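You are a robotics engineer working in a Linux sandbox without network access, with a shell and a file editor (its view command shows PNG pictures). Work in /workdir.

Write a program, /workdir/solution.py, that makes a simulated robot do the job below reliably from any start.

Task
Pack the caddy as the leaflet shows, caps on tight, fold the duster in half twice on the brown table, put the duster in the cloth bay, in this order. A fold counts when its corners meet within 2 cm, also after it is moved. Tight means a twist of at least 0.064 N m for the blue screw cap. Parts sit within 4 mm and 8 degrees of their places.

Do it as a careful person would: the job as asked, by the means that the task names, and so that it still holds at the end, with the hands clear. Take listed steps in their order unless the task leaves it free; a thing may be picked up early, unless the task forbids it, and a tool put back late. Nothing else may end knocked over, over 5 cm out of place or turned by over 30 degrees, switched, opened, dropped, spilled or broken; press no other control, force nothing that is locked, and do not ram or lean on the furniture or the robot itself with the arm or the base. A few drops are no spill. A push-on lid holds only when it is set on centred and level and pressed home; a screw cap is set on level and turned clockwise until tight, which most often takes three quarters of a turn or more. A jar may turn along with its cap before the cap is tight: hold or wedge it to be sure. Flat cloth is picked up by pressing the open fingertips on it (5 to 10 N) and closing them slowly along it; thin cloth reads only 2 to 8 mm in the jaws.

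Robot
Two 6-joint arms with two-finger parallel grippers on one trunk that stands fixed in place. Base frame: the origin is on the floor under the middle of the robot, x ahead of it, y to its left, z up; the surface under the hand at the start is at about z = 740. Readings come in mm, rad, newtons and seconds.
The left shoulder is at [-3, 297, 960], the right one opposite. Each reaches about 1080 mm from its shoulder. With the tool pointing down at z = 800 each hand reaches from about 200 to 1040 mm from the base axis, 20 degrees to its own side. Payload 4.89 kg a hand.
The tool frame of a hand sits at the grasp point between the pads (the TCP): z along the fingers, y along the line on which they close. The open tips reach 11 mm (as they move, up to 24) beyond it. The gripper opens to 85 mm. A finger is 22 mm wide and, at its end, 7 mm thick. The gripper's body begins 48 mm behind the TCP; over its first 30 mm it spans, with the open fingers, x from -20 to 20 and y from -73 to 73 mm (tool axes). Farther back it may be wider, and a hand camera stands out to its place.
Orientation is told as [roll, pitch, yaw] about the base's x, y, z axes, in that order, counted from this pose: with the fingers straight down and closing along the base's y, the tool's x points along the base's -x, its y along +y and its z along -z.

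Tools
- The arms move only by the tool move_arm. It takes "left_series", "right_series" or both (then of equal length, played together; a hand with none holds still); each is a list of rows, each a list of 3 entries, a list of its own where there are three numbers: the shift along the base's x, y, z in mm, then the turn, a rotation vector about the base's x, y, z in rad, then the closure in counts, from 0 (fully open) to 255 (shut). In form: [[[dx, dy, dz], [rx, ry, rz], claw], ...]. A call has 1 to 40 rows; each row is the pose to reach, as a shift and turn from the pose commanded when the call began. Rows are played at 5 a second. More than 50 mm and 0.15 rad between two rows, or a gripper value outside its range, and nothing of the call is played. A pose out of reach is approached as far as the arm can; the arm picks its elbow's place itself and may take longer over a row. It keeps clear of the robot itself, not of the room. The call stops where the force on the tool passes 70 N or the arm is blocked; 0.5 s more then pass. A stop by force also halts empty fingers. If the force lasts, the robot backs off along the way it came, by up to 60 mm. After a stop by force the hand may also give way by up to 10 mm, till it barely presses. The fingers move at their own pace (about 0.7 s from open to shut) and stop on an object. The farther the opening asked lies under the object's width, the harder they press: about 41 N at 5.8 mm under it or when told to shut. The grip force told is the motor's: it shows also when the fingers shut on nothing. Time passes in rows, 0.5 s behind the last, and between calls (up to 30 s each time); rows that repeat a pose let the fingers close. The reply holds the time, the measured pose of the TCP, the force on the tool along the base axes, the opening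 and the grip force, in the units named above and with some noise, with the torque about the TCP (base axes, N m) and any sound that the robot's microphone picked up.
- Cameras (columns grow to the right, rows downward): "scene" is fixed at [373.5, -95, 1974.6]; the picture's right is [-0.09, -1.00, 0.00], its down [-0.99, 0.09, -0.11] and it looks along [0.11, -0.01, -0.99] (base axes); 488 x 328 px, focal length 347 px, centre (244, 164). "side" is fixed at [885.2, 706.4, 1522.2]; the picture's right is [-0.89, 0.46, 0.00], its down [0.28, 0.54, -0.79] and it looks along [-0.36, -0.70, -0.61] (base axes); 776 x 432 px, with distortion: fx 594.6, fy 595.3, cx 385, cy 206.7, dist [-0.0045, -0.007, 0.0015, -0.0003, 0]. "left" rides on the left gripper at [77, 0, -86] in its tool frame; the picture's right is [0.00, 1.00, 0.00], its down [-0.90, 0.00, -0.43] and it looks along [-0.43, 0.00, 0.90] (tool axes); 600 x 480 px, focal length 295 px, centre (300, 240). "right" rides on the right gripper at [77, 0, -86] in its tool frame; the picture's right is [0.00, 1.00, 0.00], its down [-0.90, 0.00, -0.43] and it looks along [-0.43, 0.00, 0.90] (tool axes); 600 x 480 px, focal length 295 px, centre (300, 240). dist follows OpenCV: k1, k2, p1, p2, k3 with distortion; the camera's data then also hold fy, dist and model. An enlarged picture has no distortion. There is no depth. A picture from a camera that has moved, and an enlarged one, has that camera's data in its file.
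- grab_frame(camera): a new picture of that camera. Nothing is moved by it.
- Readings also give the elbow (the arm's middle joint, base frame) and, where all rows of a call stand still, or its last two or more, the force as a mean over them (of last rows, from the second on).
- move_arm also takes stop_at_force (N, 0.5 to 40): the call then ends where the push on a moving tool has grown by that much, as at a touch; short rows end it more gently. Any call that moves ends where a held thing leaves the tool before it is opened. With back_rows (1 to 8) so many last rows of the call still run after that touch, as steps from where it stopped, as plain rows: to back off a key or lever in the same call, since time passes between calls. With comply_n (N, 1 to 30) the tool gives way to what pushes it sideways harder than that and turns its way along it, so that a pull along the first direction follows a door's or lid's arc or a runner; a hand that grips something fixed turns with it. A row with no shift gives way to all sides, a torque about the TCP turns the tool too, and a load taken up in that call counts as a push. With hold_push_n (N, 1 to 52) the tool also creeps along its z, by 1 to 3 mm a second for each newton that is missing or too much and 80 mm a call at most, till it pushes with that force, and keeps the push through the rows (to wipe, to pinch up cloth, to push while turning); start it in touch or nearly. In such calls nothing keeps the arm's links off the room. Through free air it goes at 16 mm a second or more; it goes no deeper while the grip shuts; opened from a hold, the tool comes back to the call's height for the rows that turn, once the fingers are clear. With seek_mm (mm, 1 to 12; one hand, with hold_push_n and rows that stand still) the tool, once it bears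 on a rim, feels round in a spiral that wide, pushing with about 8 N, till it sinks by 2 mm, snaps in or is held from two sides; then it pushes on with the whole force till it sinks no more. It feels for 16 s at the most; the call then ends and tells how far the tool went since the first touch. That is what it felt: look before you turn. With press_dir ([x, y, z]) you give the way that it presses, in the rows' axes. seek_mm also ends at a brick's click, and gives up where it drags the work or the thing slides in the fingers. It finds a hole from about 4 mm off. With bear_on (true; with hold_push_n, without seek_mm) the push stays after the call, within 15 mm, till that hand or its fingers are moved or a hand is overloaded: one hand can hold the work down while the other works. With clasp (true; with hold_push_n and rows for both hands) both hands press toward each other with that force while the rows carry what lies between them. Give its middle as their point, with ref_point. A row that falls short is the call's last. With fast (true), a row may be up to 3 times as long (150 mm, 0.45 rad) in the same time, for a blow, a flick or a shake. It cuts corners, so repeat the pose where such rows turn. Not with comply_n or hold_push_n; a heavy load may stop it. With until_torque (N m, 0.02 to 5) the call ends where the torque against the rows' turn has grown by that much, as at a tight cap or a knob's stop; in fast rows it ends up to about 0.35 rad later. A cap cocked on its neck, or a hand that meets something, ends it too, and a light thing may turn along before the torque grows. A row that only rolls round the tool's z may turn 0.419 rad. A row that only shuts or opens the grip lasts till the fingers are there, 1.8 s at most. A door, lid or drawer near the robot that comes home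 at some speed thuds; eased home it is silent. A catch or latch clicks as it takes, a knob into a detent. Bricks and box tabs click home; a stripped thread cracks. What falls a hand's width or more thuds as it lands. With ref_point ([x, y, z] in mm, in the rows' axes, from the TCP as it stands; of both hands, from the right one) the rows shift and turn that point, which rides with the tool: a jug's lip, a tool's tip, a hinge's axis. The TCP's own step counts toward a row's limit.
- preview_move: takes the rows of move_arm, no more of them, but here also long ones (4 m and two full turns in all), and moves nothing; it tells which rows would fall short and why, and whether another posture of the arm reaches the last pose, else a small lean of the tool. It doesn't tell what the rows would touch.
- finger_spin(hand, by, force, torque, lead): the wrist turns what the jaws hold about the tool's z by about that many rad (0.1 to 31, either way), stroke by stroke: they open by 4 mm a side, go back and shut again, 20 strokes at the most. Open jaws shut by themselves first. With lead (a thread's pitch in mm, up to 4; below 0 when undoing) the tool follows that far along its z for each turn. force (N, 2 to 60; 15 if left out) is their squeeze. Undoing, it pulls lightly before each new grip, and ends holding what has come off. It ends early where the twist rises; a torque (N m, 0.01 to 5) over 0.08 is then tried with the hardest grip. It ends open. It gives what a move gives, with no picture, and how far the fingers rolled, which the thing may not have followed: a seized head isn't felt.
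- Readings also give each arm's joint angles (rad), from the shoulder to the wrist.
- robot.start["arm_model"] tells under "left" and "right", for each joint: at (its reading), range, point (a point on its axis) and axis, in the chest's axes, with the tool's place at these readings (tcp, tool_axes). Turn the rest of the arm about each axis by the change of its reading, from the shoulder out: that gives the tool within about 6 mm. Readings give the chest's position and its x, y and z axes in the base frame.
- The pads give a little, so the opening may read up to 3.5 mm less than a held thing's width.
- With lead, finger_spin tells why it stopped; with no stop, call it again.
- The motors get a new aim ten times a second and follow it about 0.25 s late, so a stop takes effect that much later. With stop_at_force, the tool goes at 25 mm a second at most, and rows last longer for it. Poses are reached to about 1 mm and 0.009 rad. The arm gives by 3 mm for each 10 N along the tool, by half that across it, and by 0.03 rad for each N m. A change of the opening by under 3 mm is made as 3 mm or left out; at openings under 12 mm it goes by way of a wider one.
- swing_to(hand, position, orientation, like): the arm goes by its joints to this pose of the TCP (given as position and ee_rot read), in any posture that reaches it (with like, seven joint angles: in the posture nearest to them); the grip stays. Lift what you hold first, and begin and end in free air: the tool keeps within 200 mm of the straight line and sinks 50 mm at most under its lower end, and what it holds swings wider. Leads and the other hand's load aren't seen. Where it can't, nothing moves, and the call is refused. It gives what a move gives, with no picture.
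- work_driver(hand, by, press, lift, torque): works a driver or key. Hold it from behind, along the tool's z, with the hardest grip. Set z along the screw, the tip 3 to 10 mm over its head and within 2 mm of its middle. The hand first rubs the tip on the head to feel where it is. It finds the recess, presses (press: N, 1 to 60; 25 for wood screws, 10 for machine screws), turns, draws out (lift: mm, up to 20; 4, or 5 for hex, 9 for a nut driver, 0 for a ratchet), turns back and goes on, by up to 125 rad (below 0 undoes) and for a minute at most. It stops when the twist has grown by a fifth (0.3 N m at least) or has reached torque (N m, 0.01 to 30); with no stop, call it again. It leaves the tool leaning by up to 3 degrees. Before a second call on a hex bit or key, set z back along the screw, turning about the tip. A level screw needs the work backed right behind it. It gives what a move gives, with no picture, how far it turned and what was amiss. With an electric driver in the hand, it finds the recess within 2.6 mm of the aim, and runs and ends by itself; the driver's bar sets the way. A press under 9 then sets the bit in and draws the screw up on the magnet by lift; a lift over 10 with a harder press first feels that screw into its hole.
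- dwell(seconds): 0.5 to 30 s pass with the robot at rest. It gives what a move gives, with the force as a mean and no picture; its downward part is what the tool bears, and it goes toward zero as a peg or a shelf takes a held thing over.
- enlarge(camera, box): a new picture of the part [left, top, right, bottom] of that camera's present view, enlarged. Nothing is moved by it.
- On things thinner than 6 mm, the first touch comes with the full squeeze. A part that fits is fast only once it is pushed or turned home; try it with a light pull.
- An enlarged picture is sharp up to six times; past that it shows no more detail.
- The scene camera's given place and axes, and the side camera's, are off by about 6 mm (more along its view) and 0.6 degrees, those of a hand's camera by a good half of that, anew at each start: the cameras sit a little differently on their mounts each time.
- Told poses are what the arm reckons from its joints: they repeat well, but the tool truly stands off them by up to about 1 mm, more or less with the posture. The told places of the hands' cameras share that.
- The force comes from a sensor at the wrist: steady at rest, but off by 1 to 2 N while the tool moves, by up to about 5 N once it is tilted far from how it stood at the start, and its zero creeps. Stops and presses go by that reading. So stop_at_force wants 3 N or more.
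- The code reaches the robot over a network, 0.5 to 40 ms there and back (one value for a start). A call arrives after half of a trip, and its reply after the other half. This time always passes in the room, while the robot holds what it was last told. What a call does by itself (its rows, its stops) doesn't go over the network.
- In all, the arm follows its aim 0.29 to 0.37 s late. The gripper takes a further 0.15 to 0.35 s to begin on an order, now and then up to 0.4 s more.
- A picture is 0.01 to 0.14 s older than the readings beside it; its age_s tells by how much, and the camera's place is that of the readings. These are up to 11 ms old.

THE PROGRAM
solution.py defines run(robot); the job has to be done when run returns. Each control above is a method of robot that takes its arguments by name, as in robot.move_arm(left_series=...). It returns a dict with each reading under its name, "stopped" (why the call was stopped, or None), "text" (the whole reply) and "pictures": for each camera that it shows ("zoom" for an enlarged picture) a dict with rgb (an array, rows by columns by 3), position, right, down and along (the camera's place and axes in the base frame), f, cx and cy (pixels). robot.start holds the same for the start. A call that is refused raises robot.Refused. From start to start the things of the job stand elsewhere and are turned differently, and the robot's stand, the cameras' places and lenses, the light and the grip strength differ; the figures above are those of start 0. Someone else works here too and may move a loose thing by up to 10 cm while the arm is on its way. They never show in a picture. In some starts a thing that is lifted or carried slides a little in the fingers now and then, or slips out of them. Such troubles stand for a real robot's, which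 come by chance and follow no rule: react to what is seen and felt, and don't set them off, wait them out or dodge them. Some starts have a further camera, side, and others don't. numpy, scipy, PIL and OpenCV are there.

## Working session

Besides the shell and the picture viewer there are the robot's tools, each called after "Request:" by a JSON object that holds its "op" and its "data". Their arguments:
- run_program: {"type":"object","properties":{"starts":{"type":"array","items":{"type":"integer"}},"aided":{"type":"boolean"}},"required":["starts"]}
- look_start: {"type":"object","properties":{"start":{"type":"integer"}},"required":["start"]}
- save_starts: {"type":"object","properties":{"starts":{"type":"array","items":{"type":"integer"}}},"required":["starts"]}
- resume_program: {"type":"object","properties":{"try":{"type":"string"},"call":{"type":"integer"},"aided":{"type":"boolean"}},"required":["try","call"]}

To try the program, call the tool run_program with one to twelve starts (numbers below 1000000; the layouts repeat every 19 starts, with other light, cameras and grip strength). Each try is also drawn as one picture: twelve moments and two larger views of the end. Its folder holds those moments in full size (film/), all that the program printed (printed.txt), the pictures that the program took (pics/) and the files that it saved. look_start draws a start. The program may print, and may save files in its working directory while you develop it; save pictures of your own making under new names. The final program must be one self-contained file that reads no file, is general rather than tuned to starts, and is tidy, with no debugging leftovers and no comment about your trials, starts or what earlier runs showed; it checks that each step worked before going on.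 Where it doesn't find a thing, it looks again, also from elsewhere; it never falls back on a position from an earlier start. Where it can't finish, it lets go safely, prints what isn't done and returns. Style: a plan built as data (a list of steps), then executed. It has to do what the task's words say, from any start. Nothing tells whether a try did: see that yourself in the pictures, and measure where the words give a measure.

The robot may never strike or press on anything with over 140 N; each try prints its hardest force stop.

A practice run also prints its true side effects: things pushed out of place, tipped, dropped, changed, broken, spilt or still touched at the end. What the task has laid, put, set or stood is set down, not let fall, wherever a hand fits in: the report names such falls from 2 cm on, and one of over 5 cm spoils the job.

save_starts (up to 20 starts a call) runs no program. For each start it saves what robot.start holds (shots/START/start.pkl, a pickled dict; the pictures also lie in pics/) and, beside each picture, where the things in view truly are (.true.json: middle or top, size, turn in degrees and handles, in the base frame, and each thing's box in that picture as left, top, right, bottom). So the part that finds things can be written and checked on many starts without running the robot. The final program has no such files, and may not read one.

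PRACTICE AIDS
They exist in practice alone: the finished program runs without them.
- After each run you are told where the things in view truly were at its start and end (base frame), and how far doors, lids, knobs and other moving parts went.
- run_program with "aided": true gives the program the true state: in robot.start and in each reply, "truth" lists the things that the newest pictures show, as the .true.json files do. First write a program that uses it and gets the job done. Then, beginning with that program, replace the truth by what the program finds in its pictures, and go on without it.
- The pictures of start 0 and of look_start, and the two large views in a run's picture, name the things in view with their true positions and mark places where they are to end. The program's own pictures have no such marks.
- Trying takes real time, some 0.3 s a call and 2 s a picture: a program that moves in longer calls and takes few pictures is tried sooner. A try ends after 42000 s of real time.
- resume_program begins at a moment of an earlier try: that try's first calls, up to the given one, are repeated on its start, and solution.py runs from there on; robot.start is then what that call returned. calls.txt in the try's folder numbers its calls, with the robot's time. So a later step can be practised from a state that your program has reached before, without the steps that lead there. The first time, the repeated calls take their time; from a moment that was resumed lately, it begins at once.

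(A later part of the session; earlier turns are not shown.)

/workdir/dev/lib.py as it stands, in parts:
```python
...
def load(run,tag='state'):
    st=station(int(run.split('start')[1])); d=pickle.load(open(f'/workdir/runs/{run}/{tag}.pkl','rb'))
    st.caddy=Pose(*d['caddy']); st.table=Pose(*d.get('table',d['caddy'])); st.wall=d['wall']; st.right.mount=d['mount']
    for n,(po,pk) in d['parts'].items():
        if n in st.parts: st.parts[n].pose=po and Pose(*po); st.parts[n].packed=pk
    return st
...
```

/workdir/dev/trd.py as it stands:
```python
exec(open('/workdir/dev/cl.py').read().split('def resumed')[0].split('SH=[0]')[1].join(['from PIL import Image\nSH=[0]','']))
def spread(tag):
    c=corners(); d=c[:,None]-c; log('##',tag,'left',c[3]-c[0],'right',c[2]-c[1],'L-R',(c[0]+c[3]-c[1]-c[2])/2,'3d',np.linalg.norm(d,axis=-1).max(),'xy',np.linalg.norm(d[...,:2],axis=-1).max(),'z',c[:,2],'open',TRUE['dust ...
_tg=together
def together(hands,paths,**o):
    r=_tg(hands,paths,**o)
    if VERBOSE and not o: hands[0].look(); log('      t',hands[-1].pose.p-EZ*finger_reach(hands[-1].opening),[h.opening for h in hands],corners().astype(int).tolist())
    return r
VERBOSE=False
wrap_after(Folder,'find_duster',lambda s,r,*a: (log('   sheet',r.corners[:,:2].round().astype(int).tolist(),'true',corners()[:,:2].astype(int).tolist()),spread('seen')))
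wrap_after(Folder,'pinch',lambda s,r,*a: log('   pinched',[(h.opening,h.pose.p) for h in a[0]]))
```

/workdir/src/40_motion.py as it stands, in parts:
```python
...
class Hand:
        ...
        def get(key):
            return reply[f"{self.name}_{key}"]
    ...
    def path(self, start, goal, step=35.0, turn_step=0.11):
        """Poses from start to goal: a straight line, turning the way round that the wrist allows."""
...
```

```bash
cd /workdir; cat src/70_duster.py src/90_plan.py; echo ------; cat dev/h1.py dev/h2.py
```

```text
# -------------------------------------------------------------------------------------- duster

@dataclass
class Sheet:
    """The duster as seen from above: its outline on the table, and its four outermost corners."""
    outline: np.ndarray
    near_left: np.ndarray
    near_right: np.ndarray
    far_right: np.ndarray
    far_left: np.ndarray

    @property
    def corners(self):
        return np.array([self.near_left, self.near_right, self.far_right, self.far_left])

    @property
    def middle(self):
        return self.corners.mean(axis=0)

    @property
    def ahead(self):
        return (self.far_left + self.far_right - self.near_left - self.near_right) / 2

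    @property
    def leftward(self):
        return (self.far_left + self.near_left - self.far_right - self.near_right) / 2

    def edge(self, point, outward):
        """Where a finger's track through a point leaves the cloth."""
        offsets = self.outline - point
        on_track = np.abs(offsets @ np.cross(EZ, outward)) < PAD_HALF_WIDTH
        return point + outward * (offsets[on_track] @ outward).max()


def sheet_in(view, table, height):
    """The duster in a picture, or None unless all of it shows."""
    mask = cv2.morphologyEx(view.mask("yellow").astype(np.uint8), cv2.MORPH_OPEN, np.ones((2, 2), np.uint8))
    mask &= view.mask("yellow")
    contours = cv2.findContours(cv2.morphologyEx(mask, cv2.MORPH_CLOSE, np.ones((5, 5), np.uint8)),
                                cv2.RETR_EXTERNAL, cv2.CHAIN_APPROX_NONE)[0]
    if not contours:
        return None
    outline = view.on_level(max(contours, key=cv2.contourArea)[:, 0] + 0.5, table.p[2] + height)
    middle, size, angle = cv2.minAreaRect(table.into(outline)[:, :2].astype(np.float32))
    if min(size) < 60 or not view.sees(outline + 4 * unit(outline - outline.mean(axis=0))).all():
        return None
    outline[:, 2] = table.p[2]
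    yaw = (angle + 45) % 90 - 45
    return Sheet(outline, *(outline[np.argmax(outline @ table.R @ heading(yaw + a))] for a in (135, -135, -45, 45)))


def together(hands, paths, **options):
    """Take one hand or both along paths of equal length. Gives the reason of a stop, or None."""
    reply = hands[0].robot.move_arm(**{h.name + "_series": h.rows(path) for h, path in zip(hands, paths)}, **options)
    for hand in hands:
        hand.read(reply)
    return reply["stopped"]


def shift_together(hands, shift, step, rest=1):
    count = max(1, math.ceil(1.5 * norm(shift) / step))
    shares = np.r_[smooth(np.arange(1, count + 1) / count), np.ones(rest)]
    return together(hands, [[hand.pose.shifted(s * shift) for s in shares] for hand in hands])


def mirrored(point, origin, normal):
    return point - 2 * np.dot(point - origin, normal) * normal


@dataclass
class Pinch:
    opening: float    # of the jaws as they are set on the cloth
    beyond: float     # the outer finger stands this far beyond the cloth's edge
    short: float      # the pinch is laid down this far short of its place, as the hem springs out
    height: float     # of the fingertips as they let go
    release: float    # opening as they let go
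    sweep: float      # they then move on by this much, to turn the hem over


FIRST_FOLD = Pinch(36, 4, 10, 16, 16, 45)
SECOND_FOLD = Pinch(42, 4, 26, 20, 20, 52)
CARRY = Pinch(56, 2, 0, 8, 40, 0)
PRESS = 7.0
INSET = 62.0


class Folder(Packer):
    """Folds the duster and lays it in the cloth bay."""

    def __init__(self, robot):
        super().__init__(robot)
        self.sheet = None

    def find_duster(self, distance, height=1.0):
        """Measure the duster from above, from farther off if need be."""
        target = self.table.out((-80, 440, 0)) if self.sheet is None else self.sheet.middle
        for more, yaw in ((0, 0), (90, 0), (140, 30), (140, -40)):
            self.travel(self.viewpoint(target, distance + more, yaw, 8), opening=85, rest=3)
            self.sheet = sheet_in(self.right.look(), self.table, height)
            if self.sheet is not None:
                return self.sheet
        raise Failed("the duster was not found")

    def pinch(self, hands, edges, inward, how, sides):
        """Pinch up the cloth at points of its edge, each with a hand whose camera is to that side of the way inward."""
        tools = []
        for hand, edge, side in zip(hands, edges, sides):
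            x = side * np.cross(EZ, inward)
            R = np.c_[x, np.cross(-EZ, x), -EZ]
            tools.append(Pose(edge + inward * (how.opening / 2 - how.beyond) + EZ * (finger_reach(how.opening) + 8), R))
        for hand, tool in reversed(list(zip(hands, tools))):
            self.travel(tool.raised(70), how.opening, hand, rest=0)
        shift_together(hands, -70 * EZ, 25, 2)
        for _ in range(2):
            together(hands, [[hand.pose] * 7 for hand in hands], hold_push_n=PRESS)
            if min(hand.force[2] for hand in hands) > PRESS - 3:
                break
        claws = np.r_[np.linspace(hands[0].claw, 255, 10), 255, 255]
        rows = [[(inward * min(i / 9, 1) * (how.opening / 2 + 1)).tolist(), [0, 0, 0], int(claw)] for i, claw in enumerate(claws)]
        reply = self.robot.move_arm(**{hand.name + "_series": rows for hand in hands}, hold_push_n=PRESS)
        for hand in hands:
            hand.read(reply)
            hand.claw = 255

    def turn_over(self, hands, origin, inward, how):
        """Carry the pinched edge over a crease through origin, lay it down, and stroke its hem flat."""
        paths = []
        for hand in hands:
            start = hand.pose
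            goal = mirrored(start.p, origin, inward) - inward * how.short
            goal[2] = self.table_z + finger_reach(0) + how.height
            paths.append([Pose(start.p + (goal - start.p) * smooth(t) + EZ * 100 * math.sin(math.pi * t) ** 0.9, start.R)
                          for t in np.linspace(0, 1, 24)[1:]])
        together(hands, paths)
        for hand in hands:
            hand.claw = hand.counts(how.release)
        shift_together(hands, 0 * EZ, 1, 4)
        shift_together(hands, inward * how.sweep, 8)
        shift_together(hands, 90 * EZ, 35, 0)

    def first_fold(self):
        sheet = self.find_duster(450)
        self.back = max(self.back, self.table.into(sheet.far_right)[0] + 22)
        across = unit(sheet.leftward)
        inward = -unit(unit(sheet.ahead) + np.cross(across, EZ))
        edges = [sheet.edge(p, -inward) for p in (sheet.far_left - INSET * across, sheet.far_right + INSET * across)]
        hands = [self.left, self.right]
        self.pinch(hands, edges, inward, FIRST_FOLD, (-1, 1))
        self.turn_over(hands, sheet.middle, inward, FIRST_FOLD)
        self.park_left()

    def second_fold(self):
        sheet = self.find_duster(380, 4)
        inward = unit(sheet.near_right - sheet.near_left)
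        edge = sheet.edge((sheet.near_left + sheet.far_left) / 2, -inward)
        self.pinch([self.right], [edge], inward, SECOND_FOLD, (-1,))
        self.turn_over([self.right], (sheet.near_left + sheet.near_right) / 2, inward, SECOND_FOLD)

    def stow(self):
        hand, sheet = self.right, self.find_duster(300, 8)
        inward = unit(sheet.ahead)
        edge = sheet.edge((sheet.near_left + sheet.near_right) / 2, -inward)
        length = np.dot(sheet.edge(sheet.middle, inward) - edge, inward)
        self.pinch([hand], [edge], inward, CARRY, (1,))
        trail = length - CARRY.opening
        start = hand.pose
        hand.follow([start.shifted(trail * (inward * (1 - math.cos(a)) * 0.7 + EZ * math.sin(a)) + EZ * 60 * a / (math.pi / 2))
                     for a in smooth(np.linspace(0, 1, 12)[1:]) * math.pi / 2])
        bay = self.caddy @ Pose(CADDY.BAY)
        ahead = bay.R[:, 0]
        end = Pose(bay.p + ahead * (length / 2 - trail) + EZ * (finger_reach(0) + CARRY.height), swing(inward, ahead) @ start.R)
        hand.go(end.shifted(ahead * (trail + 10) + EZ * (hand.pose.p[2] - end.p[2])), rest=3, step=25)
        hand.go(end.shifted(ahead * (trail + 10) + EZ * (trail + 5)), end.shifted(ahead * trail * 0.5 + EZ * trail * 0.7), end, rest=1, step=20)
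        hand.set_opening(CARRY.release)
        hand.go(hand.pose.raised(120))


# ---------------------------------------------------------------------------------------- plan

CONTAINERS = {"swab tube": "far right", "polish jar": "middle right", "dust blower": "middle left",
              "spray can": "near right", "dropper bottle": "near left"}

#       what is to be done, the method that does it, its arguments
PLAN = [
    ("find the things", "survey", ()),
    ("make room for the hand", "make_room", (CONTAINERS,)),
    *((f"stand the {name} in its pocket", "seat", (name, seat)) for name, seat in CONTAINERS.items()),
    ("press the green cap on the swab tube", "push_cap", ("green cap", "swab tube", 66.0)),
    ("press the red cap on the spray can", "push_cap", ("red cap", "spray can", 83.0)),
    ("screw the blue cap on the dropper bottle", "screw_cap", ("blue cap", "dropper bottle", 75.0)),
    ("stand the black brush in the right socket", "seat", ("black brush", "right socket")),
    ("stand the blue brush in the left socket", "seat", ("blue brush", "left socket")),
]
------
exec(open('/workdir/dev/trd.py').read())
import json,glob
def layout():
    for s in range(19):
        for f in glob.glob(f'/workdir/shots/{s}/pics/*.true.json'):
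            d=json.load(open(f))
            for t in (d if isinstance(d,list) else d.get('things',d)):
                if t['name']=='duster' and np.abs(np.array(t['own_corners'])-corners()).max()<2.5: return s
def quick(st):
    st.find_caddy(); st.calibrate_camera(); st.wall=-255; st.front=-310; st.far_end=622
    for n,p in st.parts.items():
        t=TRUE.get(TN[n])
        if t and p.stands: p.pose=Pose(np.r_[t['centre'][:2],740.])
def peek(st,tag,cam='left',off=60,m=130):
    snap(st.robot,cam,[st.right.pose.out(EZ*off)] if cam=='left' else None,tag,m); c=corners(); d=c[:,None]-c
    log('##',tag,'3d %.0f'%np.linalg.norm(d,axis=-1).max(),'p',np.linalg.norm(c[[0,1]]-c[[3,2]],axis=1).round(),'c0',c[0].astype(int).tolist(),'rel',(c[1:]-c[0]).astype(int).tolist(),'top',TRUE['duster']['top_z'],'w',st.left.opening,st.right.opening,'tip',(st.right.pose.p-EZ*finger_reach(st.right.opening)).round())
def axes(d,side):
    x=side*np.cross(EZ,d); return np.c_[x,np.cross(-EZ,x),-EZ]
def gather(st,hands,points,d,sides,W,shift=0,F=7,top=6,z=None):
    tools=[Pose(np.r_[p[:2],st.table_z+finger_reach(W)+(top if z is None else z)],axes(d,s)) for p,s in zip(points,sides)]
    for h,t in reversed(list(zip(hands,tools))): st.travel(t.raised(70),W,h,rest=0)
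    shift_together(hands,-70*EZ,25,2); o=dict(hold_push_n=F) if z is None else {}
    for _ in range(3 if o else 0):
        together(hands,[[h.pose]*6 for h in hands],**o)
        if min(h.force[2] for h in hands)>F-2: break
    n=int(W/7)+3; claws=np.r_[np.linspace(hands[0].claw,255,n+1)[1:],255,255]
    rows=[[(d*min(i/(n-1),1)*shift+(0 if o else EZ*(finger_reach(W*max(0,1-(i+1)/n))-finger_reach(W)))).tolist(),[0,0,0],int(k)] for i,k in enumerate(claws)]
    r=st.robot.move_arm(**{h.name+'_series':rows for h in hands},**o)
    for h in hands: h.read(r); h.claw=255
    log('closed',[(h.opening,round(h.pose.p[2]-23.8-st.table_z,1)) for h in hands])
def track(hands,centre,R,path,rest=0):
    """hands ride on a frame; path: list of Pose of the frame"""
    rel=[Pose(centre,R).inverse()@h.pose for h in hands]; path=path+[path[-1]]*rest
    while path:
        s=together(hands,[[x@r for x in path[:40]] for r in rel]); path=path[40:]
        if s: log('STOP',s); return s
def seg(a,b,step=25,ts=.1):
    r=rotvec(b.R@a.R.T); n=max(1,math.ceil(1.5*max(norm(b.p-a.p)/step,norm(r)/ts)))
    return [Pose(a.p+s*(b.p-a.p),turn(s*r)@a.R) for s in smooth(np.arange(1,n+1)/n)]
def tips(hands): return np.mean([h.pose.p for h in hands],0)-EZ*finger_reach(0)
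def lay(st,hands,d,L,end,way,drag=45,zend=5,wopen=24,sweep=22,tag='',arc=0,cam='left',clear=20):
    """d: present direction that is to become way"""
    c=tips(hands); now=Pose(c); M=turn(EZ*math.atan2(np.cross(d,way)[2],d@way))
    up=Pose(np.r_[(c-d*arc)[:2],max(c[2],end[2])+L+clear+arc*.3])
    track(hands,c,np.eye(3),seg(now,up,22),1); peek(st,tag+'up',cam,100)
    c=tips(hands); first=Pose(end-way*(L+drag)+EZ*(L+4),M); over=first.raised(c[2]-first.p[2])
    ts=np.linspace(0,1,17)[1:]; tot=L+drag
    path=seg(Pose(c),over,30)+[over]*2+seg(over,first,15)
    path+=[Pose(end-way*tot*(1-s)+EZ*(zend+(L+4-zend)*(1-s)**.8),M) for s in smooth(ts)]
    track(hands,c,np.eye(3),path,1); peek(st,tag+'down',cam,20)
    for h in hands: h.claw=h.counts(wopen)
    shift_together(hands,0*EZ,1,4)
    if sweep: shift_together(hands,way*sweep,7)
    shift_together(hands,90*EZ,35,0); peek(st,tag+'free',cam,110)
def fold1(st,W=44,inset=36,**k):
    sh=st.find_duster(450); st.back=max(st.back,st.table.into(sh.far_right)[0]+22)
    across=unit(sh.leftward); d=-unit(unit(sh.ahead)+np.cross(across,EZ))
    pts=[sh.edge((sh.near_left+sh.far_left)/2,across)-inset*across,sh.edge((sh.near_right+sh.far_right)/2,-across)+inset*across]
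    hands=[st.left,st.right]; gather(st,hands,pts,d,(-1,1),W)
    lay(st,hands,d,161-W/2,st.table.out((-170,430,0)),-st.table.R[:,0],tag='f1',cam='scene',**k); st.park_left()
def watch(st,p): st.left.go(Pose(np.r_[p[:2],900.],tool_axes(-90,-35)),opening=85)
def fold2(st,W=56,off=0,**k):
    sh=st.find_duster(380,4); d=unit(sh.far_left-sh.far_right); mid=(sh.far_left+sh.far_right)/2
    ex=np.cross(d,EZ); a,b=sh.edge(mid-ex*60,ex),sh.edge(mid-ex*60,-ex); p=(a+b)/2+ex*off
    watch(st,p+(-60,380,0))
    gather(st,[st.right],[p],d,(1,),W)
    lay(st,[st.right],d,161-W/2,st.table.out((-100,490,0)),st.table.R[:,1],tag='f2',**k)
def stow(st,W=40,e=3,shift=.5,z=None,off=0,**k):
    sh=st.find_duster(300,10); d=unit(sh.leftward); mid=(sh.near_left+sh.far_left)/2+unit(sh.ahead)*off
    edge=sh.edge(mid,d); length=(edge-sh.edge(sh.middle,-d))@d; log('length',length)
    gather(st,[st.right],[edge-d*(W/2-e)],d,(1,),W,shift=-shift*W,z=z,top=8); peek(st,'tclosed',off=20)
    bay=st.caddy@Pose(CADDY.BAY); L=length-W/2; way=-bay.R[:,0]
    lay(st,[st.right],d,L,bay.p+way*(L-length/2+6),way,drag=20,tag='t',arc=70,clear=50,sweep=14,zend=7,**k)
    st.travel(st.viewpoint(bay.p,300,0,8),85); st.right.look(); peek(st,'end','right')
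def run(robot):
    st=Folder(Spy(robot)); s=layout(); V=eval(open('/workdir/dev/variant').read())[s]; log(s,V)
    try:
        quick(st); save(st,'state_%03d'%NCALL[0])
        for f,v in zip((fold1,fold2,stow),V): log('=====',f.__name__); f(st,**v); save(st,'state_%03d'%NCALL[0])
    finally: done(st)
exec(open('/workdir/dev/h1.py').read().split('def fold1')[0])
REF=[None]
def peek(st,tag,cam=None,off=60,m=130,way=None):
    if cam: snap(st.robot,cam,[st.right.pose.out(EZ*off)] if cam=='left' else None,tag,m)
    else: st.right.look()
    c=corners(); d=c[:,None]-c; way=-EY if way is None else way; B=np.c_[np.cross(way,EZ),way,EZ]
    log('##',tag,'3d %.0f'%np.linalg.norm(d,axis=-1).max(),'rel',((c[1:]-c[0])@B).round().astype(int).tolist(),'z0',int(c[0,2]),'top',int(TRUE['duster']['top_z']),'w',st.right.opening)
def flip(st,hands,origin,d,shorts,h,release,sweep,H=100):
    paths=[]
    for hand,short in zip(hands,shorts):
        a=hand.pose; g=mirrored(a.p,origin,d)-d*short; g[2]=st.table_z+finger_reach(0)+h
        paths.append([Pose(a.p+(g-a.p)*smooth(t)+EZ*H*math.sin(math.pi*t)**.9,a.R) for t in np.linspace(0,1,24)[1:]])
    s=together(hands,paths); s and log('STOP',s)
    for hand in hands: hand.claw=hand.counts(release)
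    shift_together(hands,0*EZ,1,4); shift_together(hands,d*sweep,8); shift_together(hands,90*EZ,35,0)
def fold1(st,away=False,shorts=(14,20),inset=62,W=36):
    sh=st.find_duster(450); st.back=max(st.back,st.table.into(sh.far_right)[0]+30)
    across=unit(sh.leftward); d=unit(unit(sh.ahead)+np.cross(across,EZ))*(1 if away else -1)
    l,r=(sh.near_left,sh.near_right) if away else (sh.far_left,sh.far_right)
    pts=[sh.edge(p,-d)+d*(W/2-3) for p in (l-inset*across,r+inset*across)]
    hands=[st.left,st.right]; gather(st,hands,pts,d,(1,-1) if away else (-1,1),W,shift=W/2+1)
    flip(st,hands,sh.middle,d,shorts,16,16,45); st.park_left(); st.away=away
def fold2(st,W=42,inset=80,short=26,iron=8,sweep=52):
    sh=st.find_duster(380,4); c=corners(); log('## f1 left',c[3]-c[0],'right',c[2]-c[1])
    r,l=(sh.far_right,sh.far_left) if st.away else (sh.near_right,sh.near_left); d=unit(l-r); ex=np.cross(d,EZ)*(-1 if st.away else 1)
    p=sh.edge(r+ex*inset,-d)+d*(W/2-3)
    gather(st,[st.right],[p],d,(-1,),W,shift=W/2+1)
    flip(st,[st.right],(l+r)/2,d,[short],20,20,sweep); peek(st,'f2')
    if iron:
        h=st.right; h.claw=255; a=Pose(np.r_[(l+ex*22-d*85)[:2],st.table_z+finger_reach(0)+iron],h.pose.R)
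        h.go(a.raised(60),a.raised(8),a.shifted(d*25),step=30); h.go(a.shifted(d*95),step=10); h.go(h.pose.raised(100)); peek(st,'ironed')
def stow(st,W=40,e=3,shift=.5,off=0,mode='hang',H=75):
    sh=st.find_duster(300,10); d=-unit(sh.leftward); h=st.right; mid=(sh.near_right+sh.far_right)/2+unit(sh.ahead)*off*(1 if st.away else -1)
    edge=sh.edge(mid,d); length=(edge-sh.edge(sh.middle,-d))@d; peek(st,'before',way=d)
    st.left.go(Pose(st.table.out((-290,380,170)),tool_axes(-60,-35)),opening=85) if 0 else None
    gather(st,[h],[edge-d*(W/2-e)],d,(1,),W,shift=-shift*W,top=10); peek(st,'closed',way=d)
    bay=st.caddy@Pose(CADDY.BAY); way=-bay.R[:,1]; M=swing(d,way); c=tips([h]); now=Pose(c)
    end=bay.p+way*(99-24)+np.cross(EZ,way)*((c-sh.middle)@np.cross(EZ,d))+EZ*6; L=length-W+8
    if mode=='hang':
        up=Pose(c-d*40+EZ*(L+45)); track([h],c,np.eye(3),seg(now,up,22),1); peek(st,'up',way=d); c=tips([h])
        first=Pose(end-way*(L+70)+EZ*(L+30),M); path=seg(Pose(c),first,30)+[first]*2
        path+=[Pose(end-way*(L+70)*(1-s)+EZ*(L+30)*(1-s)**.9,M) for s in smooth(np.linspace(0,1,19)[1:])]
    else:
        a=Pose(c+d*30+EZ*H); b=Pose(end-way*190+EZ*(H-6),M); e1=Pose(end-way*45+EZ*(H-20),M)
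        path=seg(now,a,15)+seg(a,b,18)+seg(b,e1,18)+seg(e1,Pose(end,M),12)
    track([h],c,np.eye(3),path,1); peek(st,'down',way=way)
    h.set_opening(18); shift_together([h],way*6,7); shift_together([h],130*EZ,35,0)
    st.travel(st.viewpoint(bay.p,300,0,8),85); peek(st,'end',way=way)
def run(robot):
    st=Folder(Spy(robot)); s=layout(); V=eval(open('/workdir/dev/variant').read())[s]; log(s,V)
    try:
        quick(st); save(st,'state_%03d'%NCALL[0])
        for f,v in zip((fold1,fold2,stow),V): log('=====',f.__name__); f(st,**v); save(st,'state_%03d'%NCALL[0])
    finally: done(st)
```

```bash
cd /workdir; cat dev/hooks.py dev/tr.py dev/resume.py dev/e5.py dev/cl.py dev/trd.py dev/vv.py dev/v.py tools/cl.sh tools/lg.sh; cat dev/variant; nproc; free -g
```

```text
# ======================= development hooks (not part of the final program)
import pickle, time, functools, os
np.set_printoptions(precision=2,suppress=True,linewidth=170)
TN={'dropper bottle':'dropper bottle','spray can':'red spray can','dust blower':'dust blower','polish jar':'polish jar','swab tube':'swab tube','blue cap':'blue screw cap','red cap':'red snap cap','green cap':'green push cap','blue brush':'soft dusting brush','black brush':'stiff flux brush'}
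LOG=open('log.txt','w'); TRUE={}; NCALL=[0]; NOW=[0.0]; T0=time.time(); DUMP=[]
def log(*a):
    print('[%d %.0fs]'%(NCALL[0],NOW[0]),*[('%.2f'%x if isinstance(x,(float,np.floating)) else x) for x in a],file=LOG,flush=True)
class Spy:
    def __init__(s,r):
        pickle.dump(r.start,open('start.pkl','wb')); s.r=r; s.start=r.start; s.Refused=r.Refused; s.note(r.start)
    def note(s,r):
        for t in r.get('truth') or []: TRUE[t['name']]=t
        NOW[0]=r.get('time_s',NOW[0])
    def __getattr__(s,n):
        def call(**k):
            r=getattr(s.r,n)(**k); NCALL[0]+=1; s.note(r)
            opts={a:b for a,b in k.items() if 'series' not in a and a not in('camera','box')}
            extra=[l for l in r['text'].split('\n') if l and not l.startswith(('left_','right_','chest','time_s','right joints','left joints','taken','stopped','head pan')) and 'times; it has' not in l]
            if opts or r['stopped'] or extra:
                h='left' if 'left_series' in k and 'right_series' not in k else 'right'
                log('   ',n,opts,'->',(r['stopped'] or '').replace('the force on the tool changed by as much as was asked; the commanded pose now','TOUCH')[:110],extra or '',*([np.array(r[h+'_position']),'F',np.array(r[h+'_force']),'Tz',r[h+'_wrist_torque'][2],'w',r[h+'_opening']] if h+'_position' in r else []))
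            return r
        return call
def brief(x):
    if isinstance(x,Pose): return 'P(%s ax %s)'%(x.p,x.axis)
    if isinstance(x,(float,np.floating)): return '%.2f'%x
    if isinstance(x,(tuple,list)): return '('+', '.join(brief(y) for y in x[:6])+')'
    if isinstance(x,View): return 'view'
    if isinstance(x,(Hand,Station,Lathe,Caddy,Part)): return getattr(x,'name','.')
    return str(x)[:90]
def trace(cls,*names):
    for n in names:
        def wrap(f,n=n):
            @functools.wraps(f)
            def g(*a,**k):
                t=time.process_time()
                try: r=f(*a,**k)
                except Exception as e: log(n,[x for x in a if isinstance(x,str)],'RAISED',repr(e)); raise
                nm=[x for x in a if isinstance(x,str)]; tr=TRUE.get(TN.get(nm[0])) if nm else None
                log(n,*nm,'->',brief(r),('true %s t%s'%(tr['centre'],tr['tilt']) if tr else ''),'(%.1fs)'%(time.process_time()-t) if time.process_time()-t>1 else '')
                return r
            return g
        if cls is None: globals()[n]=wrap(globals()[n])
        else: setattr(cls,n,wrap(getattr(cls,n)))
def vdict(v):
    return dict(rgb=cv2.imencode('.png',v.rgb)[1],position=v.told.p,right=v.told.R[:,0],down=v.told.R[:,1],along=v.told.R[:,2],f=v.focal[0],cx=v.centre[0],cy=v.centre[1],cam=(v.camera.p,v.camera.R),hand=v.hand and (v.hand.p,v.hand.R),w=v.opening,call=getattr(v,'call',0))
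VIEWS={}
_vi=View.__init__
def _init(s,*a,**k):
    _vi(s,*a,**k); s.call=NCALL[0]; VIEWS[s.call]=vdict(s)
View.__init__=_init
_fit=fit
def fit(views,shape,pose,freedoms,others=(),pivot=None):
    r=_fit(views,shape,pose,freedoms,others,pivot)
    if len(views)==1 and views[0].focal[0]>296:
        v=views[0]; im=(255*(v.rgb/255.)**.75).astype(np.uint8)
        for u in v.project(visible_contour(v,shape,r[0],others)[0]): cv2.circle(im,(int(u[0]),int(u[1])),1,(0,255,255),-1)
        cv2.putText(im,'q%.2f'%r[1],(5,470),0,.6,(255,255,0),2); cv2.imwrite('fit_%03d_%s.jpg'%(v.call,'c' if shape is CADDY else '%d'%shape.height),im[...,::-1])
    return r
def save(st,tag='state'):
    pickle.dump(dict(caddy=st.caddy and (st.caddy.p,st.caddy.R),table=st.table and (st.table.p,st.table.R),wall=st.wall,front=st.front,far_end=st.far_end,mount=st.right.mount,parts={n:(p.pose and (p.pose.p,p.pose.R),p.packed) for n,p in st.parts.items()}),open(tag+'.pkl','wb'))
def done(st):
    save(st); pickle.dump(VIEWS,open('views.pkl','wb')); log('END real %.0fs'%(time.time()-T0))
def report(st):
    log('caddy',st.caddy.p,'yaw',math.degrees(rotvec(st.caddy.R)[2]),'wall',st.wall,'mount',st.right.mount,'true bay',TRUE.get('cloth bay',{}).get('top'))
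    for n,p in st.parts.items():
        t=TRUE.get(TN[n]); c=None if p.pose is None else p.pose.out(EZ*p.shape.height/2)
        log('  ',n,c,'err',None if c is None or not t else c-t['centre'])
trace(Station,'find_again','find_caddy_again'); trace(Packer,'confirm','press_on','tighten','recover','move_to_stopover')
def wrap_after(cls,n,f):
    o=getattr(cls,n)
    def g(s,*a,**k):
        r=o(s,*a,**k); f(s,r,*a); return r
    setattr(cls,n,g)
def tru(s,n,po):
    t=TRUE.get(TN[n]); return '%s t%s'%(po.out(EZ*s.parts[n].shape.height/2)-t['centre'],t['tilt']) if t else None
wrap_after(Packer,'look_again_at_hold',lambda s,r,*a: log('   hold',s.held,brief(s.right.pose@s.hold),'err',tru(s,s.held,s.right.pose@s.hold)))
wrap_after(Packer,'fit_held',lambda s,r,*a: log('      fit_held',a[2],r[0].p-a[1].p,'%.1fdeg'%degrees_between(r[0].axis,a[1].axis),r[1]))
wrap_after(Station,'follow_caddy',lambda s,r,*a: log('   caddy',s.caddy.p))
wrap_after(Packer,'note_hold',lambda s,r,*a: log('   held',s.held,'w',s.right.opening,'tool',brief(s.right.pose),'hold',brief(s.hold),'err',tru(s,s.held,s.right.pose@s.hold)))
wrap_after(Packer,'lower_onto',lambda s,r,*a: log('   lowered: above',s.above(a[0])))
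wrap_after(Station,'gone',lambda s,r,*a: r and log('   GONE',r))
wrap_after(Station,'caddy_in_place',lambda s,r,*a: r or log('   CADDY NOT IN PLACE'))
wrap_after(Station,'refine',lambda s,r,*a: len(a[1])==1 and log('   refine',a[0],'score',r[1],'err',tru(s,a[0],r[0])))
def restore(robot,run,tag,cls=None):
    s=int(run.split('start')[1]); spy=Spy(robot); first=pickle.load(open(f'/workdir/shots/{s%19}/start.pkl','rb')) if s<19 else pickle.load(open(f'/workdir/runs/{run}/start.pkl','rb'))
    if 'right_position' not in robot.start: now=robot.dwell(seconds=0.5)
    else: now=robot.start
    spy.start={**first,**{k:v for k,v in now.items() if k!='pictures'}}
    st=(cls or Packer)(spy); d=pickle.load(open(f'/workdir/runs/{run}/{tag}.pkl','rb'))
    st.caddy=Pose(*d['caddy']); st.table=Pose(*d.get('table',d['caddy'])); st.wall=d['wall']; st.right.mount=d['mount']; st.front=d.get('front',-316); st.far_end=d.get('far_end',622)
    for n,(po,pk) in d['parts'].items(): st.parts[n].pose=po and Pose(*po); st.parts[n].packed=pk
    return st
import traceback
def run(robot):
    st=Packer(Spy(robot))
    try:
        for what,m,a in PLAN:
            for k in range(3):
                try:
                    log('=====',what); getattr(st,m)(*a); save(st,'state_%03d'%NCALL[0]); break
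                except Failed as e:
                    log('FAILED',e); print('FAILED',what,e); st.recover()
            else: break
            if m=='survey': report(st)
    finally: done(st)

# ---- cloth experiment helpers
from PIL import Image
def both(L,R,lp,rp,**o):
    while lp:
        r=L.robot.move_arm(left_series=L.rows(lp[:40]),right_series=R.rows(rp[:40]),**o); L.read(r); R.read(r); lp,rp=lp[40:],rp[40:]
        if r['stopped']: break
    return r
def lin(a,b,n): return [Pose(a.p+s*(b.p-a.p),turn(s*rotvec(b.R@a.R.T))@a.R) for s in smooth(np.arange(1,n+1)/n)]
def go2(L,R,a,b,rest=1,step=35,**o):
    n=max(len(L.path(L.pose,a,step)),len(R.path(R.pose,b,step)))
    return both(L,R,lin(L.pose,a,n)+[a]*rest,lin(R.pose,b,n)+[b]*rest,**o)
SH=[0]
def snap(rb,cam,pts=None,tag='',m=60):
    p=rb.grab_frame(camera=cam)['pictures'][cam]
    if pts is not None:
        v=View(p); px=v.project(np.array(pts,float)); d=np.linalg.norm(np.mean(pts,0)-v.eye); k=m*v.focal[0]/d
        lo=np.maximum(px.min(0)-k,0); hi=np.minimum(px.max(0)+k,(v.width,v.height))
        p=rb.enlarge(camera=cam,box=[int(x) for x in (*lo,*hi)])['pictures']['zoom']
    SH[0]+=1; Image.fromarray(p['rgb']).save('s%02d_%s_%s.png'%(SH[0],cam,tag)); return p
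def corners(): return np.array(TRUE['duster']['own_corners'])
def state(tag,L=None,R=None):
    d=TRUE['duster']; log(tag,d['own_corners'],'open',d['lies_open'],'top',d['top_z'],*([] if L is None else ['L',L.pose.p,L.force,L.opening,'R',R.pose.p,R.force,R.opening]))
def resumed(robot,s):
    rb=Spy(robot); first=pickle.load(open(f'/workdir/shots/{s%19}/start.pkl','rb'))
    now=rb.dwell(seconds=0.5); rb.start={**first,**{k:v for k,v in now.items() if k!='pictures'}}
    rb.grab_frame(camera='right')
    return rb,Hand(rb,'left'),Hand(rb,'right')
def tipto(p,R,w): return Pose(np.array(p,float)-R[:,2]*finger_reach(w),R)
def many(hands,poses,**o):
    while poses[0]:
        r=hands[0].robot.move_arm(**{h.name+'_series':h.rows(p[:40]) for h,p in zip(hands,poses)},**o)
        for h in hands: h.read(r)
        poses=[p[40:] for p in poses]
        if r['stopped']: break
    return r
def gom(hands,goals,rest=1,step=35,**o):
    n=max(len(h.path(h.pose,g,step)) for h,g in zip(hands,goals))
    return many(hands,[lin(h.pose,g,n)+[g]*rest for h,g in zip(hands,goals)],**o)
def setw(hands,w):
    for h in hands: h.claw=h.counts(w)
def pinch(hands,edge,way,Rs,W=36,e=4,F=7,top=3,high=200):
    """edge: points on the cloth's edge; way: direction into the cloth."""
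    ps=[np.r_[(p+way*(W/2-e))[:2],740] for p in edge]; A=[tipto(p,R,W) for p,R in zip(ps,Rs)]; setw(hands,W)
    gom(hands,[h.pose.raised(max(0,740+high-h.pose.p[2])) for h in hands],step=45,rest=0)
    gom(hands,[a.raised(high) for a in A],step=45,rest=0); gom(hands,[a.raised(top+3) for a in A],rest=2)
    many(hands,[[h.pose]*7 for h in hands],hold_push_n=F); log('pressed',[(h.pose.p[2]-finger_reach(W)-740,h.force[2]) for h in hands])
    rows=[[(way*min(i/9,1)*(W/2+1)).tolist(),[0,0,0],int(k)] for i,k in enumerate(np.r_[np.linspace(hands[0].claw,255,10),255,255])]
    r=hands[0].robot.move_arm(**{h.name+'_series':rows for h in hands},hold_push_n=F)
    for h in hands: h.read(r); h.claw=255
    log('closed',[(h.opening,h.pose.p[2]-23.8-740) for h in hands])
    return [p+way*(W/2+1) for p in ps]
def flip(hands,a,b,way,zend,H=100,wopen=16,sweep=45,tag='',out=None):
    rb=hands[0].robot; ts=np.linspace(0,1,24)[1:]
    many(hands,[[tipto(p+(q-p)*smooth(t)+EZ*(H*math.sin(math.pi*t)**.9+zend*t),h.pose.R,2) for t in ts] for h,p,q in zip(hands,a,b)])
    h=hands[-1]; snap(rb,h.name,None,tag+'laid'); state('laid'); log([h.opening for h in hands])
    setw(hands,wopen); many(hands,[[h.pose]*5 for h in hands])
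    gom(hands,[h.pose.shifted(way*sweep+(0 if out is None else out[i])) for i,h in enumerate(hands)],step=8)
    gom(hands,[h.pose.shifted(EZ*110-way*70) for h in hands]); snap(rb,h.name,None,tag+'done'); state('released')
def spread():
    c=corners(); d=c[:,None]-c; log('SPREAD pairs',np.linalg.norm(c[[0,1]]-c[[3,2]],axis=1),'all3d',np.linalg.norm(d,axis=-1).max(),'xy',np.linalg.norm(d[...,:2],axis=-1).max())
exec(open('/workdir/dev/cl.py').read().split('def resumed')[0].split('SH=[0]')[1].join(['from PIL import Image\nSH=[0]','']))
def spread(tag):
    c=corners(); d=c[:,None]-c; log('##',tag,'left',c[3]-c[0],'right',c[2]-c[1],'L-R',(c[0]+c[3]-c[1]-c[2])/2,'3d',np.linalg.norm(d,axis=-1).max(),'xy',np.linalg.norm(d[...,:2],axis=-1).max(),'z',c[:,2],'open',TRUE['duster']['lies_open'],'top',TRUE['duster']['top_z'])
_tg=together
def together(hands,paths,**o):
    r=_tg(hands,paths,**o)
    if VERBOSE and not o: hands[0].look(); log('      t',hands[-1].pose.p-EZ*finger_reach(hands[-1].opening),[h.opening for h in hands],corners().astype(int).tolist())
    return r
VERBOSE=False
wrap_after(Folder,'find_duster',lambda s,r,*a: (log('   sheet',r.corners[:,:2].round().astype(int).tolist(),'true',corners()[:,:2].astype(int).tolist()),spread('seen')))
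wrap_after(Folder,'pinch',lambda s,r,*a: log('   pinched',[(h.opening,h.pose.p) for h in a[0]]))
# vv.py tag cols w runs... : montage of the views logged under '## tag'
import sys,re; exec(open('/workdir/dev/lib.py').read())
ims=[];ks=[]
for run in sys.argv[4:]:
    vs=pickle.load(open(f'/workdir/runs/{run}/views.pkl','rb'))
    for tag in sys.argv[1].split(','):
        for l in open(f'/workdir/runs/{run}/log.txt'):
            m=re.match(r'\[(\d+) .*## '+tag+' ',l)
            if m and int(m[1]) in vs: ims.append((255*(cv2.imdecode(vs[int(m[1])]['rgb'],1)/255.)**.8).astype(np.uint8)); ks.append(run[4:]+' '+tag)
mont(ims,'/workdir/view/b.png',int(sys.argv[2]),int(sys.argv[3]),ks)
import sys; exec(open('/workdir/dev/lib.py').read())
vs=views(sys.argv[1]); ks=[int(k) for k in sys.argv[4:]] or sorted(vs)
mont([(255*(vs[k].rgb/255.)**.8).astype(np.uint8) for k in ks],'/workdir/view/b.png',int(sys.argv[2]),int(sys.argv[3]),ks)
#!/bin/bash
cd /workdir; for r in runs/$1_*; do echo "== $r"; W=150 tools/lg.sh $(basename $r) | grep -v "move_arm {'\|sheet\|=====\|## seen\|caddy\|END" | cut -d' ' -f3- | sed 's/np.float64//g; s/, /,/g'; tail -1 $r/printed.txt; done
#!/bin/bash
# lg.sh run [from] [to]
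sed 's/ ax \[0\. 0\. 1\.\]//g; s/, .press_dir.: \[0, 0, -1\]//; s/stopped in row [0-9]* (right hand): //; s/  */ /g' /workdir/runs/$1/log.txt | awk -v a=${2:-0} -v b=${3:-9999} '{n=substr($1,2)+0; if(n>=a&&n<=b)print}' | cut -c1-${W:-210}
{0:[{},dict(inset=60),dict()],
1:[{},dict(inset=60,W=52,short=34,sweep=62),dict(off=20)],
3:[{},dict(),dict(W=52,e=10)],
7:[{},dict(W=52,short=34,sweep=62),dict(shift=0)],
4:[dict(away=True,shorts=(16,16)),dict(inset=60),dict(mode='drag')],
5:[dict(away=True,shorts=(16,16)),dict(inset=60,W=52,short=34,sweep=62),dict(mode='drag',off=20)],
13:[dict(away=True,shorts=(16,16)),dict(),dict(mode='drag',W=52,e=10)],
17:[dict(away=True,shorts=(16,16)),dict(W=52,short=34,sweep=62),dict(mode='drag',shift=0)],
}
2
               total        used        free      shared  buff/cache   available
Mem:               3           0           3           0           0           3
Swap:              0           0           0
```

View /workdir/start0/pics/000_side.png

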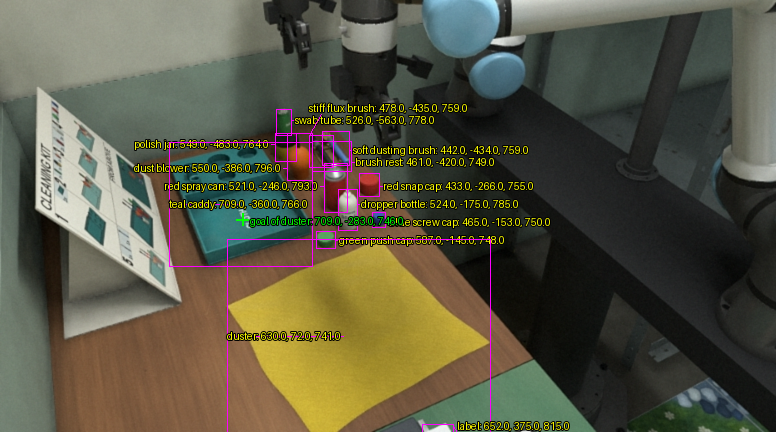

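```bash
cd /workdir; python - <<'E'
import json
d=json.load(open('shots/0/pics/000_scene.true.json')) if __import__('os').path.exists('shots/0/pics/000_scene.true.json') else None
import glob
if d is None: d=json.load(open(glob.glob('shots/0/pics/*scene*.true.json')[0]))
for t in (d if isinstance(d,list) else d.get('things',d)):
    if t['name'] in('duster','cloth bay','caddy','leaflet') or 'table' in t['name']: print(t)
print([t['name'] for t in (d if isinstance(d,list) else d.get('things',d))])
E
ls runs/023_start3; tools/cl.sh 023 | cut -c1-170
```

```text
{'name': 'duster', 'centre': [630.0, 72.0, 741.0], 'corners': [[809.0, -63.0, 741.0], [760.0, 256.0, 741.0], [440.0, 213.0, 742.0], [489.0, -107.0, 741.0]], 'top_z': 743.0, 'own_corners': [[440.0, 213.0, 742.0], [489.0, -107.0, 741.0], [809.0, -63.0, 741.0], [760.0, 256.0, 741.0]], 'lies_open': 1.0, 'box': [139, 88, 244, 194]}
{'name': 'brown table', 'top': [744.0, -170.0, 740.0], 'size': [870.0, 690.0], 'yaw': -90.0}
{'name': 'cloth bay', 'top': [709.0, -283.0, 746.0], 'size': [198.0, 202.0], 'yaw': -90.0}
['dropper bottle', 'red spray can', 'dust blower', 'polish jar', 'swab tube', 'soft dusting brush', 'stiff flux brush', 'blue screw cap', 'red snap cap', 'green push cap', 'duster', 'brown table', 'cloth bay', 'brush rest', 'teal caddy', 'label']
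calls.txt
film
film.png
fit_003_c.jpg
fit_006_c.jpg
fit_008_c.jpg
fit_010_c.jpg
fit_012_c.jpg
fit_014_c.jpg
log.txt
pics
printed.txt
solution.py
start.pkl
state.pkl
state_018.pkl
state_032.pkl
state_048.pkl
state_068.pkl
views.pkl
== runs/023_start0
0 [{},{'inset': 60},{}]
closed [(2.4,(1.8)),(2.4,(1.6))]
## f1 left [ -4. -12. 9.] right [-2. -3. 11.]
closed [(4.0,(2.4))]
## f2 3d 34 rel [[-11,27,18],[-2,13,14],[5,10,3]] z0 742 top 770 w 19.90
## ironed 3d 26 rel [[-7,21,13],[1,12,9],[6,10,3]] z0 741 top 768 w 0.00
## before 3d 26 rel [[-7,21,13],[1,12,9],[6,10,3]] z0 741 top 768 w 85.20
closed [(4.0,(3.6))]
## closed 3d 27 rel [[-11,21,12],[1,11,9],[6,9,3]] z0 741 top 777 w 4.00
## up 3d 46 rel [[16,-6,43],[23,2,24],[3,5,6]] z0 741 top 934 w 3.60
move_arm {} -> ['right hand out of reach,approached as far as the arm can: row 28 (row 28: joint 6 at its end (1 is at the shoulder); short
## down 3d 35 rel [[10,27,20],[17,21,3],[1,7,2]] z0 741 top 879 w 3.60
## end 3d 35 rel [[8,31,13],[14,21,1],[1,8,2]] z0 741 top 792 w 85.20
== runs/023_start1
1 [{},{'inset': 60,'W': 52,'short': 34,'sweep': 62},{'off': 20}]
closed [(3.3,(2.3)),(2.2,(1.6))]
## f1 left [-1. -8. 11.] right [-4. -1. 10.]
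closed [(6.3,(2.3))]
## f2 3d 43 rel [[-6,35,25],[-18,14,3],[3,7,8]] z0 741 top 771 w 20.40
## ironed 3d 33 rel [[-6,30,13],[-7,9,3],[4,6,2]] z0 741 top 770 w 0.00
## before 3d 33 rel [[-10,29,13],[-8,8,3],[3,6,2]] z0 741 top 770 w 85.10
closed [(6.7,(3.7))]
## closed 3d 33 rel [[-9,29,13],[-8,8,3],[3,6,2]] z0 741 top 770 w 6.70
## up 3d 89 rel [[-8,-67,59],[-6,-44,29],[16,-29,19]] z0 758 top 940 w 3.30
move_arm {} -> ['right hand out of reach,approached as far as the arm can: row 28 (row 28: joint 6 at its end (1 is at the shoulder); short
## down 3d 46 rel [[-22,0,40],[-22,-14,16],[1,-15,6]] z0 741 top 873 w 3.30
## end 3d 58 rel [[-22,24,48],[-21,-6,23],[-1,-7,6]] z0 743 top 791 w 85.10
== runs/023_start13
13 [{'away': True,'shorts': (16,16)},{},{'mode': 'drag','W': 52,'e': 10}]
closed [(3.5,(2.4)),(4.9,(2.0))]
## f1 left [-12. 5. -14.] right [-8. -8. -6.]
closed [(8.4,(2.7))]
move_arm {} -> ['right hand out of reach,approached as far as the arm can: row 3 (row 3: joint 3 at its end (1 is at the shoulder); short b
## f2 3d 19 rel [[4,-1,3],[12,6,13],[17,-4,0]] z0 741 top 774 w 19.60
move_arm {} -> ['right hand out of reach,approached as far as the arm can: row 10 (row 10: joint 3 at its end (1 is at the shoulder); short
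move_arm {} -> ['right hand out of reach,approached as far as the arm can: row 3 (row 3: joint 3 at its end (1 is at the shoulder); short b
move_arm {} -> ['right hand out of reach,approached as far as the arm can: row 3 (row 3: joint 3 at its end (1 is at the shoulder); short b
## ironed 3d 19 rel [[4,-1,3],[12,6,13],[17,-4,0]] z0 741 top 774 w 0.00
<run_path>.Failed: no free way for the hand
== runs/023_start17
17 [{'away': True,'shorts': (16,16)},{'W': 52,'short': 34,'sweep': 62},{'mode': 'drag','shift': 0}]
closed [(2.3,(1.7)),(2.3,(1.9))]
## f1 left [-14. 5. -12.] right [-9. -8. -9.]
closed [(2.7,(2.7))]
## f2 3d 74 rel [[6,-7,17],[17,66,25],[17,-4,0]] z0 741 top 788 w 19.90
## ironed 3d 17 rel [[5,-10,3],[15,0,5],[17,-4,0]] z0 741 top 769 w 0.00
move_arm {} -> ['right hand out of reach,approached as far as the arm can: row 3 (row 3: joint 3 at its end (1 is at the shoulder); short b
## before 3d 17 rel [[5,-10,3],[15,0,5],[17,-4,0]] z0 741 top 769 w 85.30
closed [(7.6,(4.1))]
## closed 3d 18 rel [[4,-6,3],[13,7,5],[17,-5,0]] z0 741 top 776 w 7.60
move_arm {} -> ['right hand out of reach,approached as far as the arm can: row 27 (row 27: joint 6 at its end (1 is at the shoulder); short
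Refused: row 1 steps farther than a row can; nothing moved
== runs/023_start3
3 [{},{},{'W': 52,'e': 10}]
closed [(2.2,(1.8)),(3.0,(2.0))]
## f1 left [ 6. -4. 9.] right [-3. 1. 13.]
closed [(3.7,(2.6))]
## f2 3d 21 rel [[-8,15,9],[-9,-5,3],[-5,4,2]] z0 742 top 766 w 20.00
## ironed 3d 20 rel [[-8,14,8],[-9,-5,3],[-5,4,2]] z0 742 top 766 w 0.00
## before 3d 20 rel [[-8,14,8],[-9,-5,3],[-5,4,2]] z0 742 top 766 w 84.40
closed [(3.7,(4.1))]
## closed 3d 21 rel [[-7,17,8],[-9,-4,4],[-4,4,3]] z0 741 top 769 w 3.70
## up 3d 69 rel [[4,-52,45],[-6,-39,14],[-12,-38,12]] z0 747 top 924 w 3.30
move_arm {} -> ['right hand out of reach,approached as far as the arm can: row 23 (row 23: joint 6 at its end (1 is at the shoulder); short
## down 3d 37 rel [[-13,17,30],[-20,1,9],[-27,3,7]] z0 751 top 912 w 3.30
## end 3d 18 rel [[-9,7,10],[-11,-3,1],[-18,2,0]] z0 741 top 804 w 85.10
== runs/023_start4
4 [{'away': True,'shorts': (16,16)},{'inset': 60},{'mode': 'drag'}]
closed [(3.2,(2.1)),(3.2,(2.0))]
<run_path>.Failed: no free way for the hand
== runs/023_start5
5 [{'away': True,'shorts': (16,16)},{'inset': 60,'W': 52,'short': 34,'sweep': 62},{'mode': 'drag','off': 20}]
closed [(2.6,(1.1)),(3.6,(1.7))]
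## f1 left [ -9. 2. -13.] right [ -8. -10. -10.]
closed [(9.2,(3.0))]
## f2 3d 40 rel [[9,-10,7],[23,10,21],[8,-2,-14]] z0 755 top 776 w 20.50
## ironed 3d 36 rel [[25,-13,6],[28,9,21],[11,1,-10]] z0 751 top 772 w 0.00
<run_path>.Failed: no free way for the hand
== runs/023_start7
7 [{},{'W': 52,'short': 34,'sweep': 62},{'shift': 0}]
closed [(2.4,(2.2)),(2.9,(1.7))]
## f1 left [ 2. -7. 12.] right [-3. 1. 14.]
closed [(5.3,(2.4))]
## f2 3d 53 rel [[-21,40,28],[-14,11,11],[-2,7,10]] z0 742 top 773 w 19.90
## ironed 3d 39 rel [[-20,32,9],[-16,7,4],[-2,6,8]] z0 742 top 772 w 0.00
## before 3d 39 rel [[-21,31,9],[-16,6,4],[-2,6,8]] z0 742 top 772 w 84.70
closed [(4.3,(3.4))]
## closed 3d 50 rel [[-26,41,9],[-16,6,5],[-1,6,8]] z0 741 top 774 w 4.30
## up 3d 114 rel [[-80,-35,58],[-97,-60,0],[-72,-67,3]] z0 741 top 937 w 1.90
move_arm {} -> ['right hand out of reach,approached as far as the arm can: row 28 (row 28: joint 6 at its end (1 is at the shoulder); short
## down 3d 140 rel [[-70,17,29],[-124,-65,-1],[-88,-74,7]] z0 742 top 866 w 1.90
## end 3d 137 rel [[-68,20,38],[-121,-65,-1],[-87,-74,7]] z0 742 top 807 w 85.20
```

```bash
cd /workdir; python -c "import mujoco" 2>&1; python -c "import numba" 2>&1; which gcc g++ cc clang; python dev/vv.py before,closed,up,end 4 480 023_start3 023_start0 023_start17; cat dev/lib.py
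```

```text
Traceback (most recent call last):
  File "<string>", line 1, in <module>
    import numba
ModuleNotFoundError: No module named 'numba'
import sys,pickle,time,glob; sys.path.insert(0,'/workdir/tools'); from truth import truth; from mont import mont
exec(''.join(open(f).read() for f in sorted(glob.glob('/workdir/src/[1-8]*.py'))))
np.set_printoptions(precision=2,suppress=True,linewidth=170)
TN={'dropper bottle':'dropper bottle','spray can':'red spray can','dust blower':'dust blower','polish jar':'polish jar','swab tube':'swab tube','blue cap':'blue screw cap','red cap':'red snap cap','green cap':'green push cap','blue brush':'soft dusting brush','black brush':'stiff flux brush'}
class Obj: pass
def station(s):
    r=Obj(); r.start=pickle.load(open(f'/workdir/shots/{s%19}/start.pkl','rb')); return Station(r)
def mkview(d,mount=None):
    p=dict(d); p['rgb']=cv2.imdecode(d['rgb'],1)
    v=View(p,np.zeros(6) if mount is None else mount,d['hand'] and Pose(*d['hand']),d['w'])
    if mount is None: v.camera=Pose(*d['cam']); v.eye=v.camera.p
    v.call=d['call']; return v
def views(run,mount=None):
    return {k:mkview(d,mount) for k,d in pickle.load(open(f'/workdir/runs/{run}/views.pkl','rb')).items()}
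def load(run,tag='state'):
    st=station(int(run.split('start')[1])); d=pickle.load(open(f'/workdir/runs/{run}/{tag}.pkl','rb'))
    st.caddy=Pose(*d['caddy']); st.table=Pose(*d.get('table',d['caddy'])); st.wall=d['wall']; st.right.mount=d['mount']
    for n,(po,pk) in d['parts'].items():
        if n in st.parts: st.parts[n].pose=po and Pose(*po); st.parts[n].packed=pk
    return st
def draw(v,items,scale=1.0):
    im=cv2.resize(v.rgb,None,fx=scale,fy=scale,interpolation=cv2.INTER_CUBIC); im=(255*(im/255.)**.75).astype(np.uint8)
    for sh,po in items:
        for u in v.project(visible_contour(v,sh,po,())[0])*scale: cv2.circle(im,(int(u[0]),int(u[1])),1,(0,255,255),-1)
    return imwhich: no gcc in (/usr/local/sbin:/usr/local/bin:/usr/sbin:/usr/bin:/sbin:/bin)
which: no g++ in (/usr/local/sbin:/usr/local/bin:/usr/sbin:/usr/bin:/sbin:/bin)
which: no cc in (/usr/local/sbin:/usr/local/bin:/usr/sbin:/usr/bin:/sbin:/bin)
which: no clang in (/usr/local/sbin:/usr/local/bin:/usr/sbin:/usr/bin:/sbin:/bin)
```

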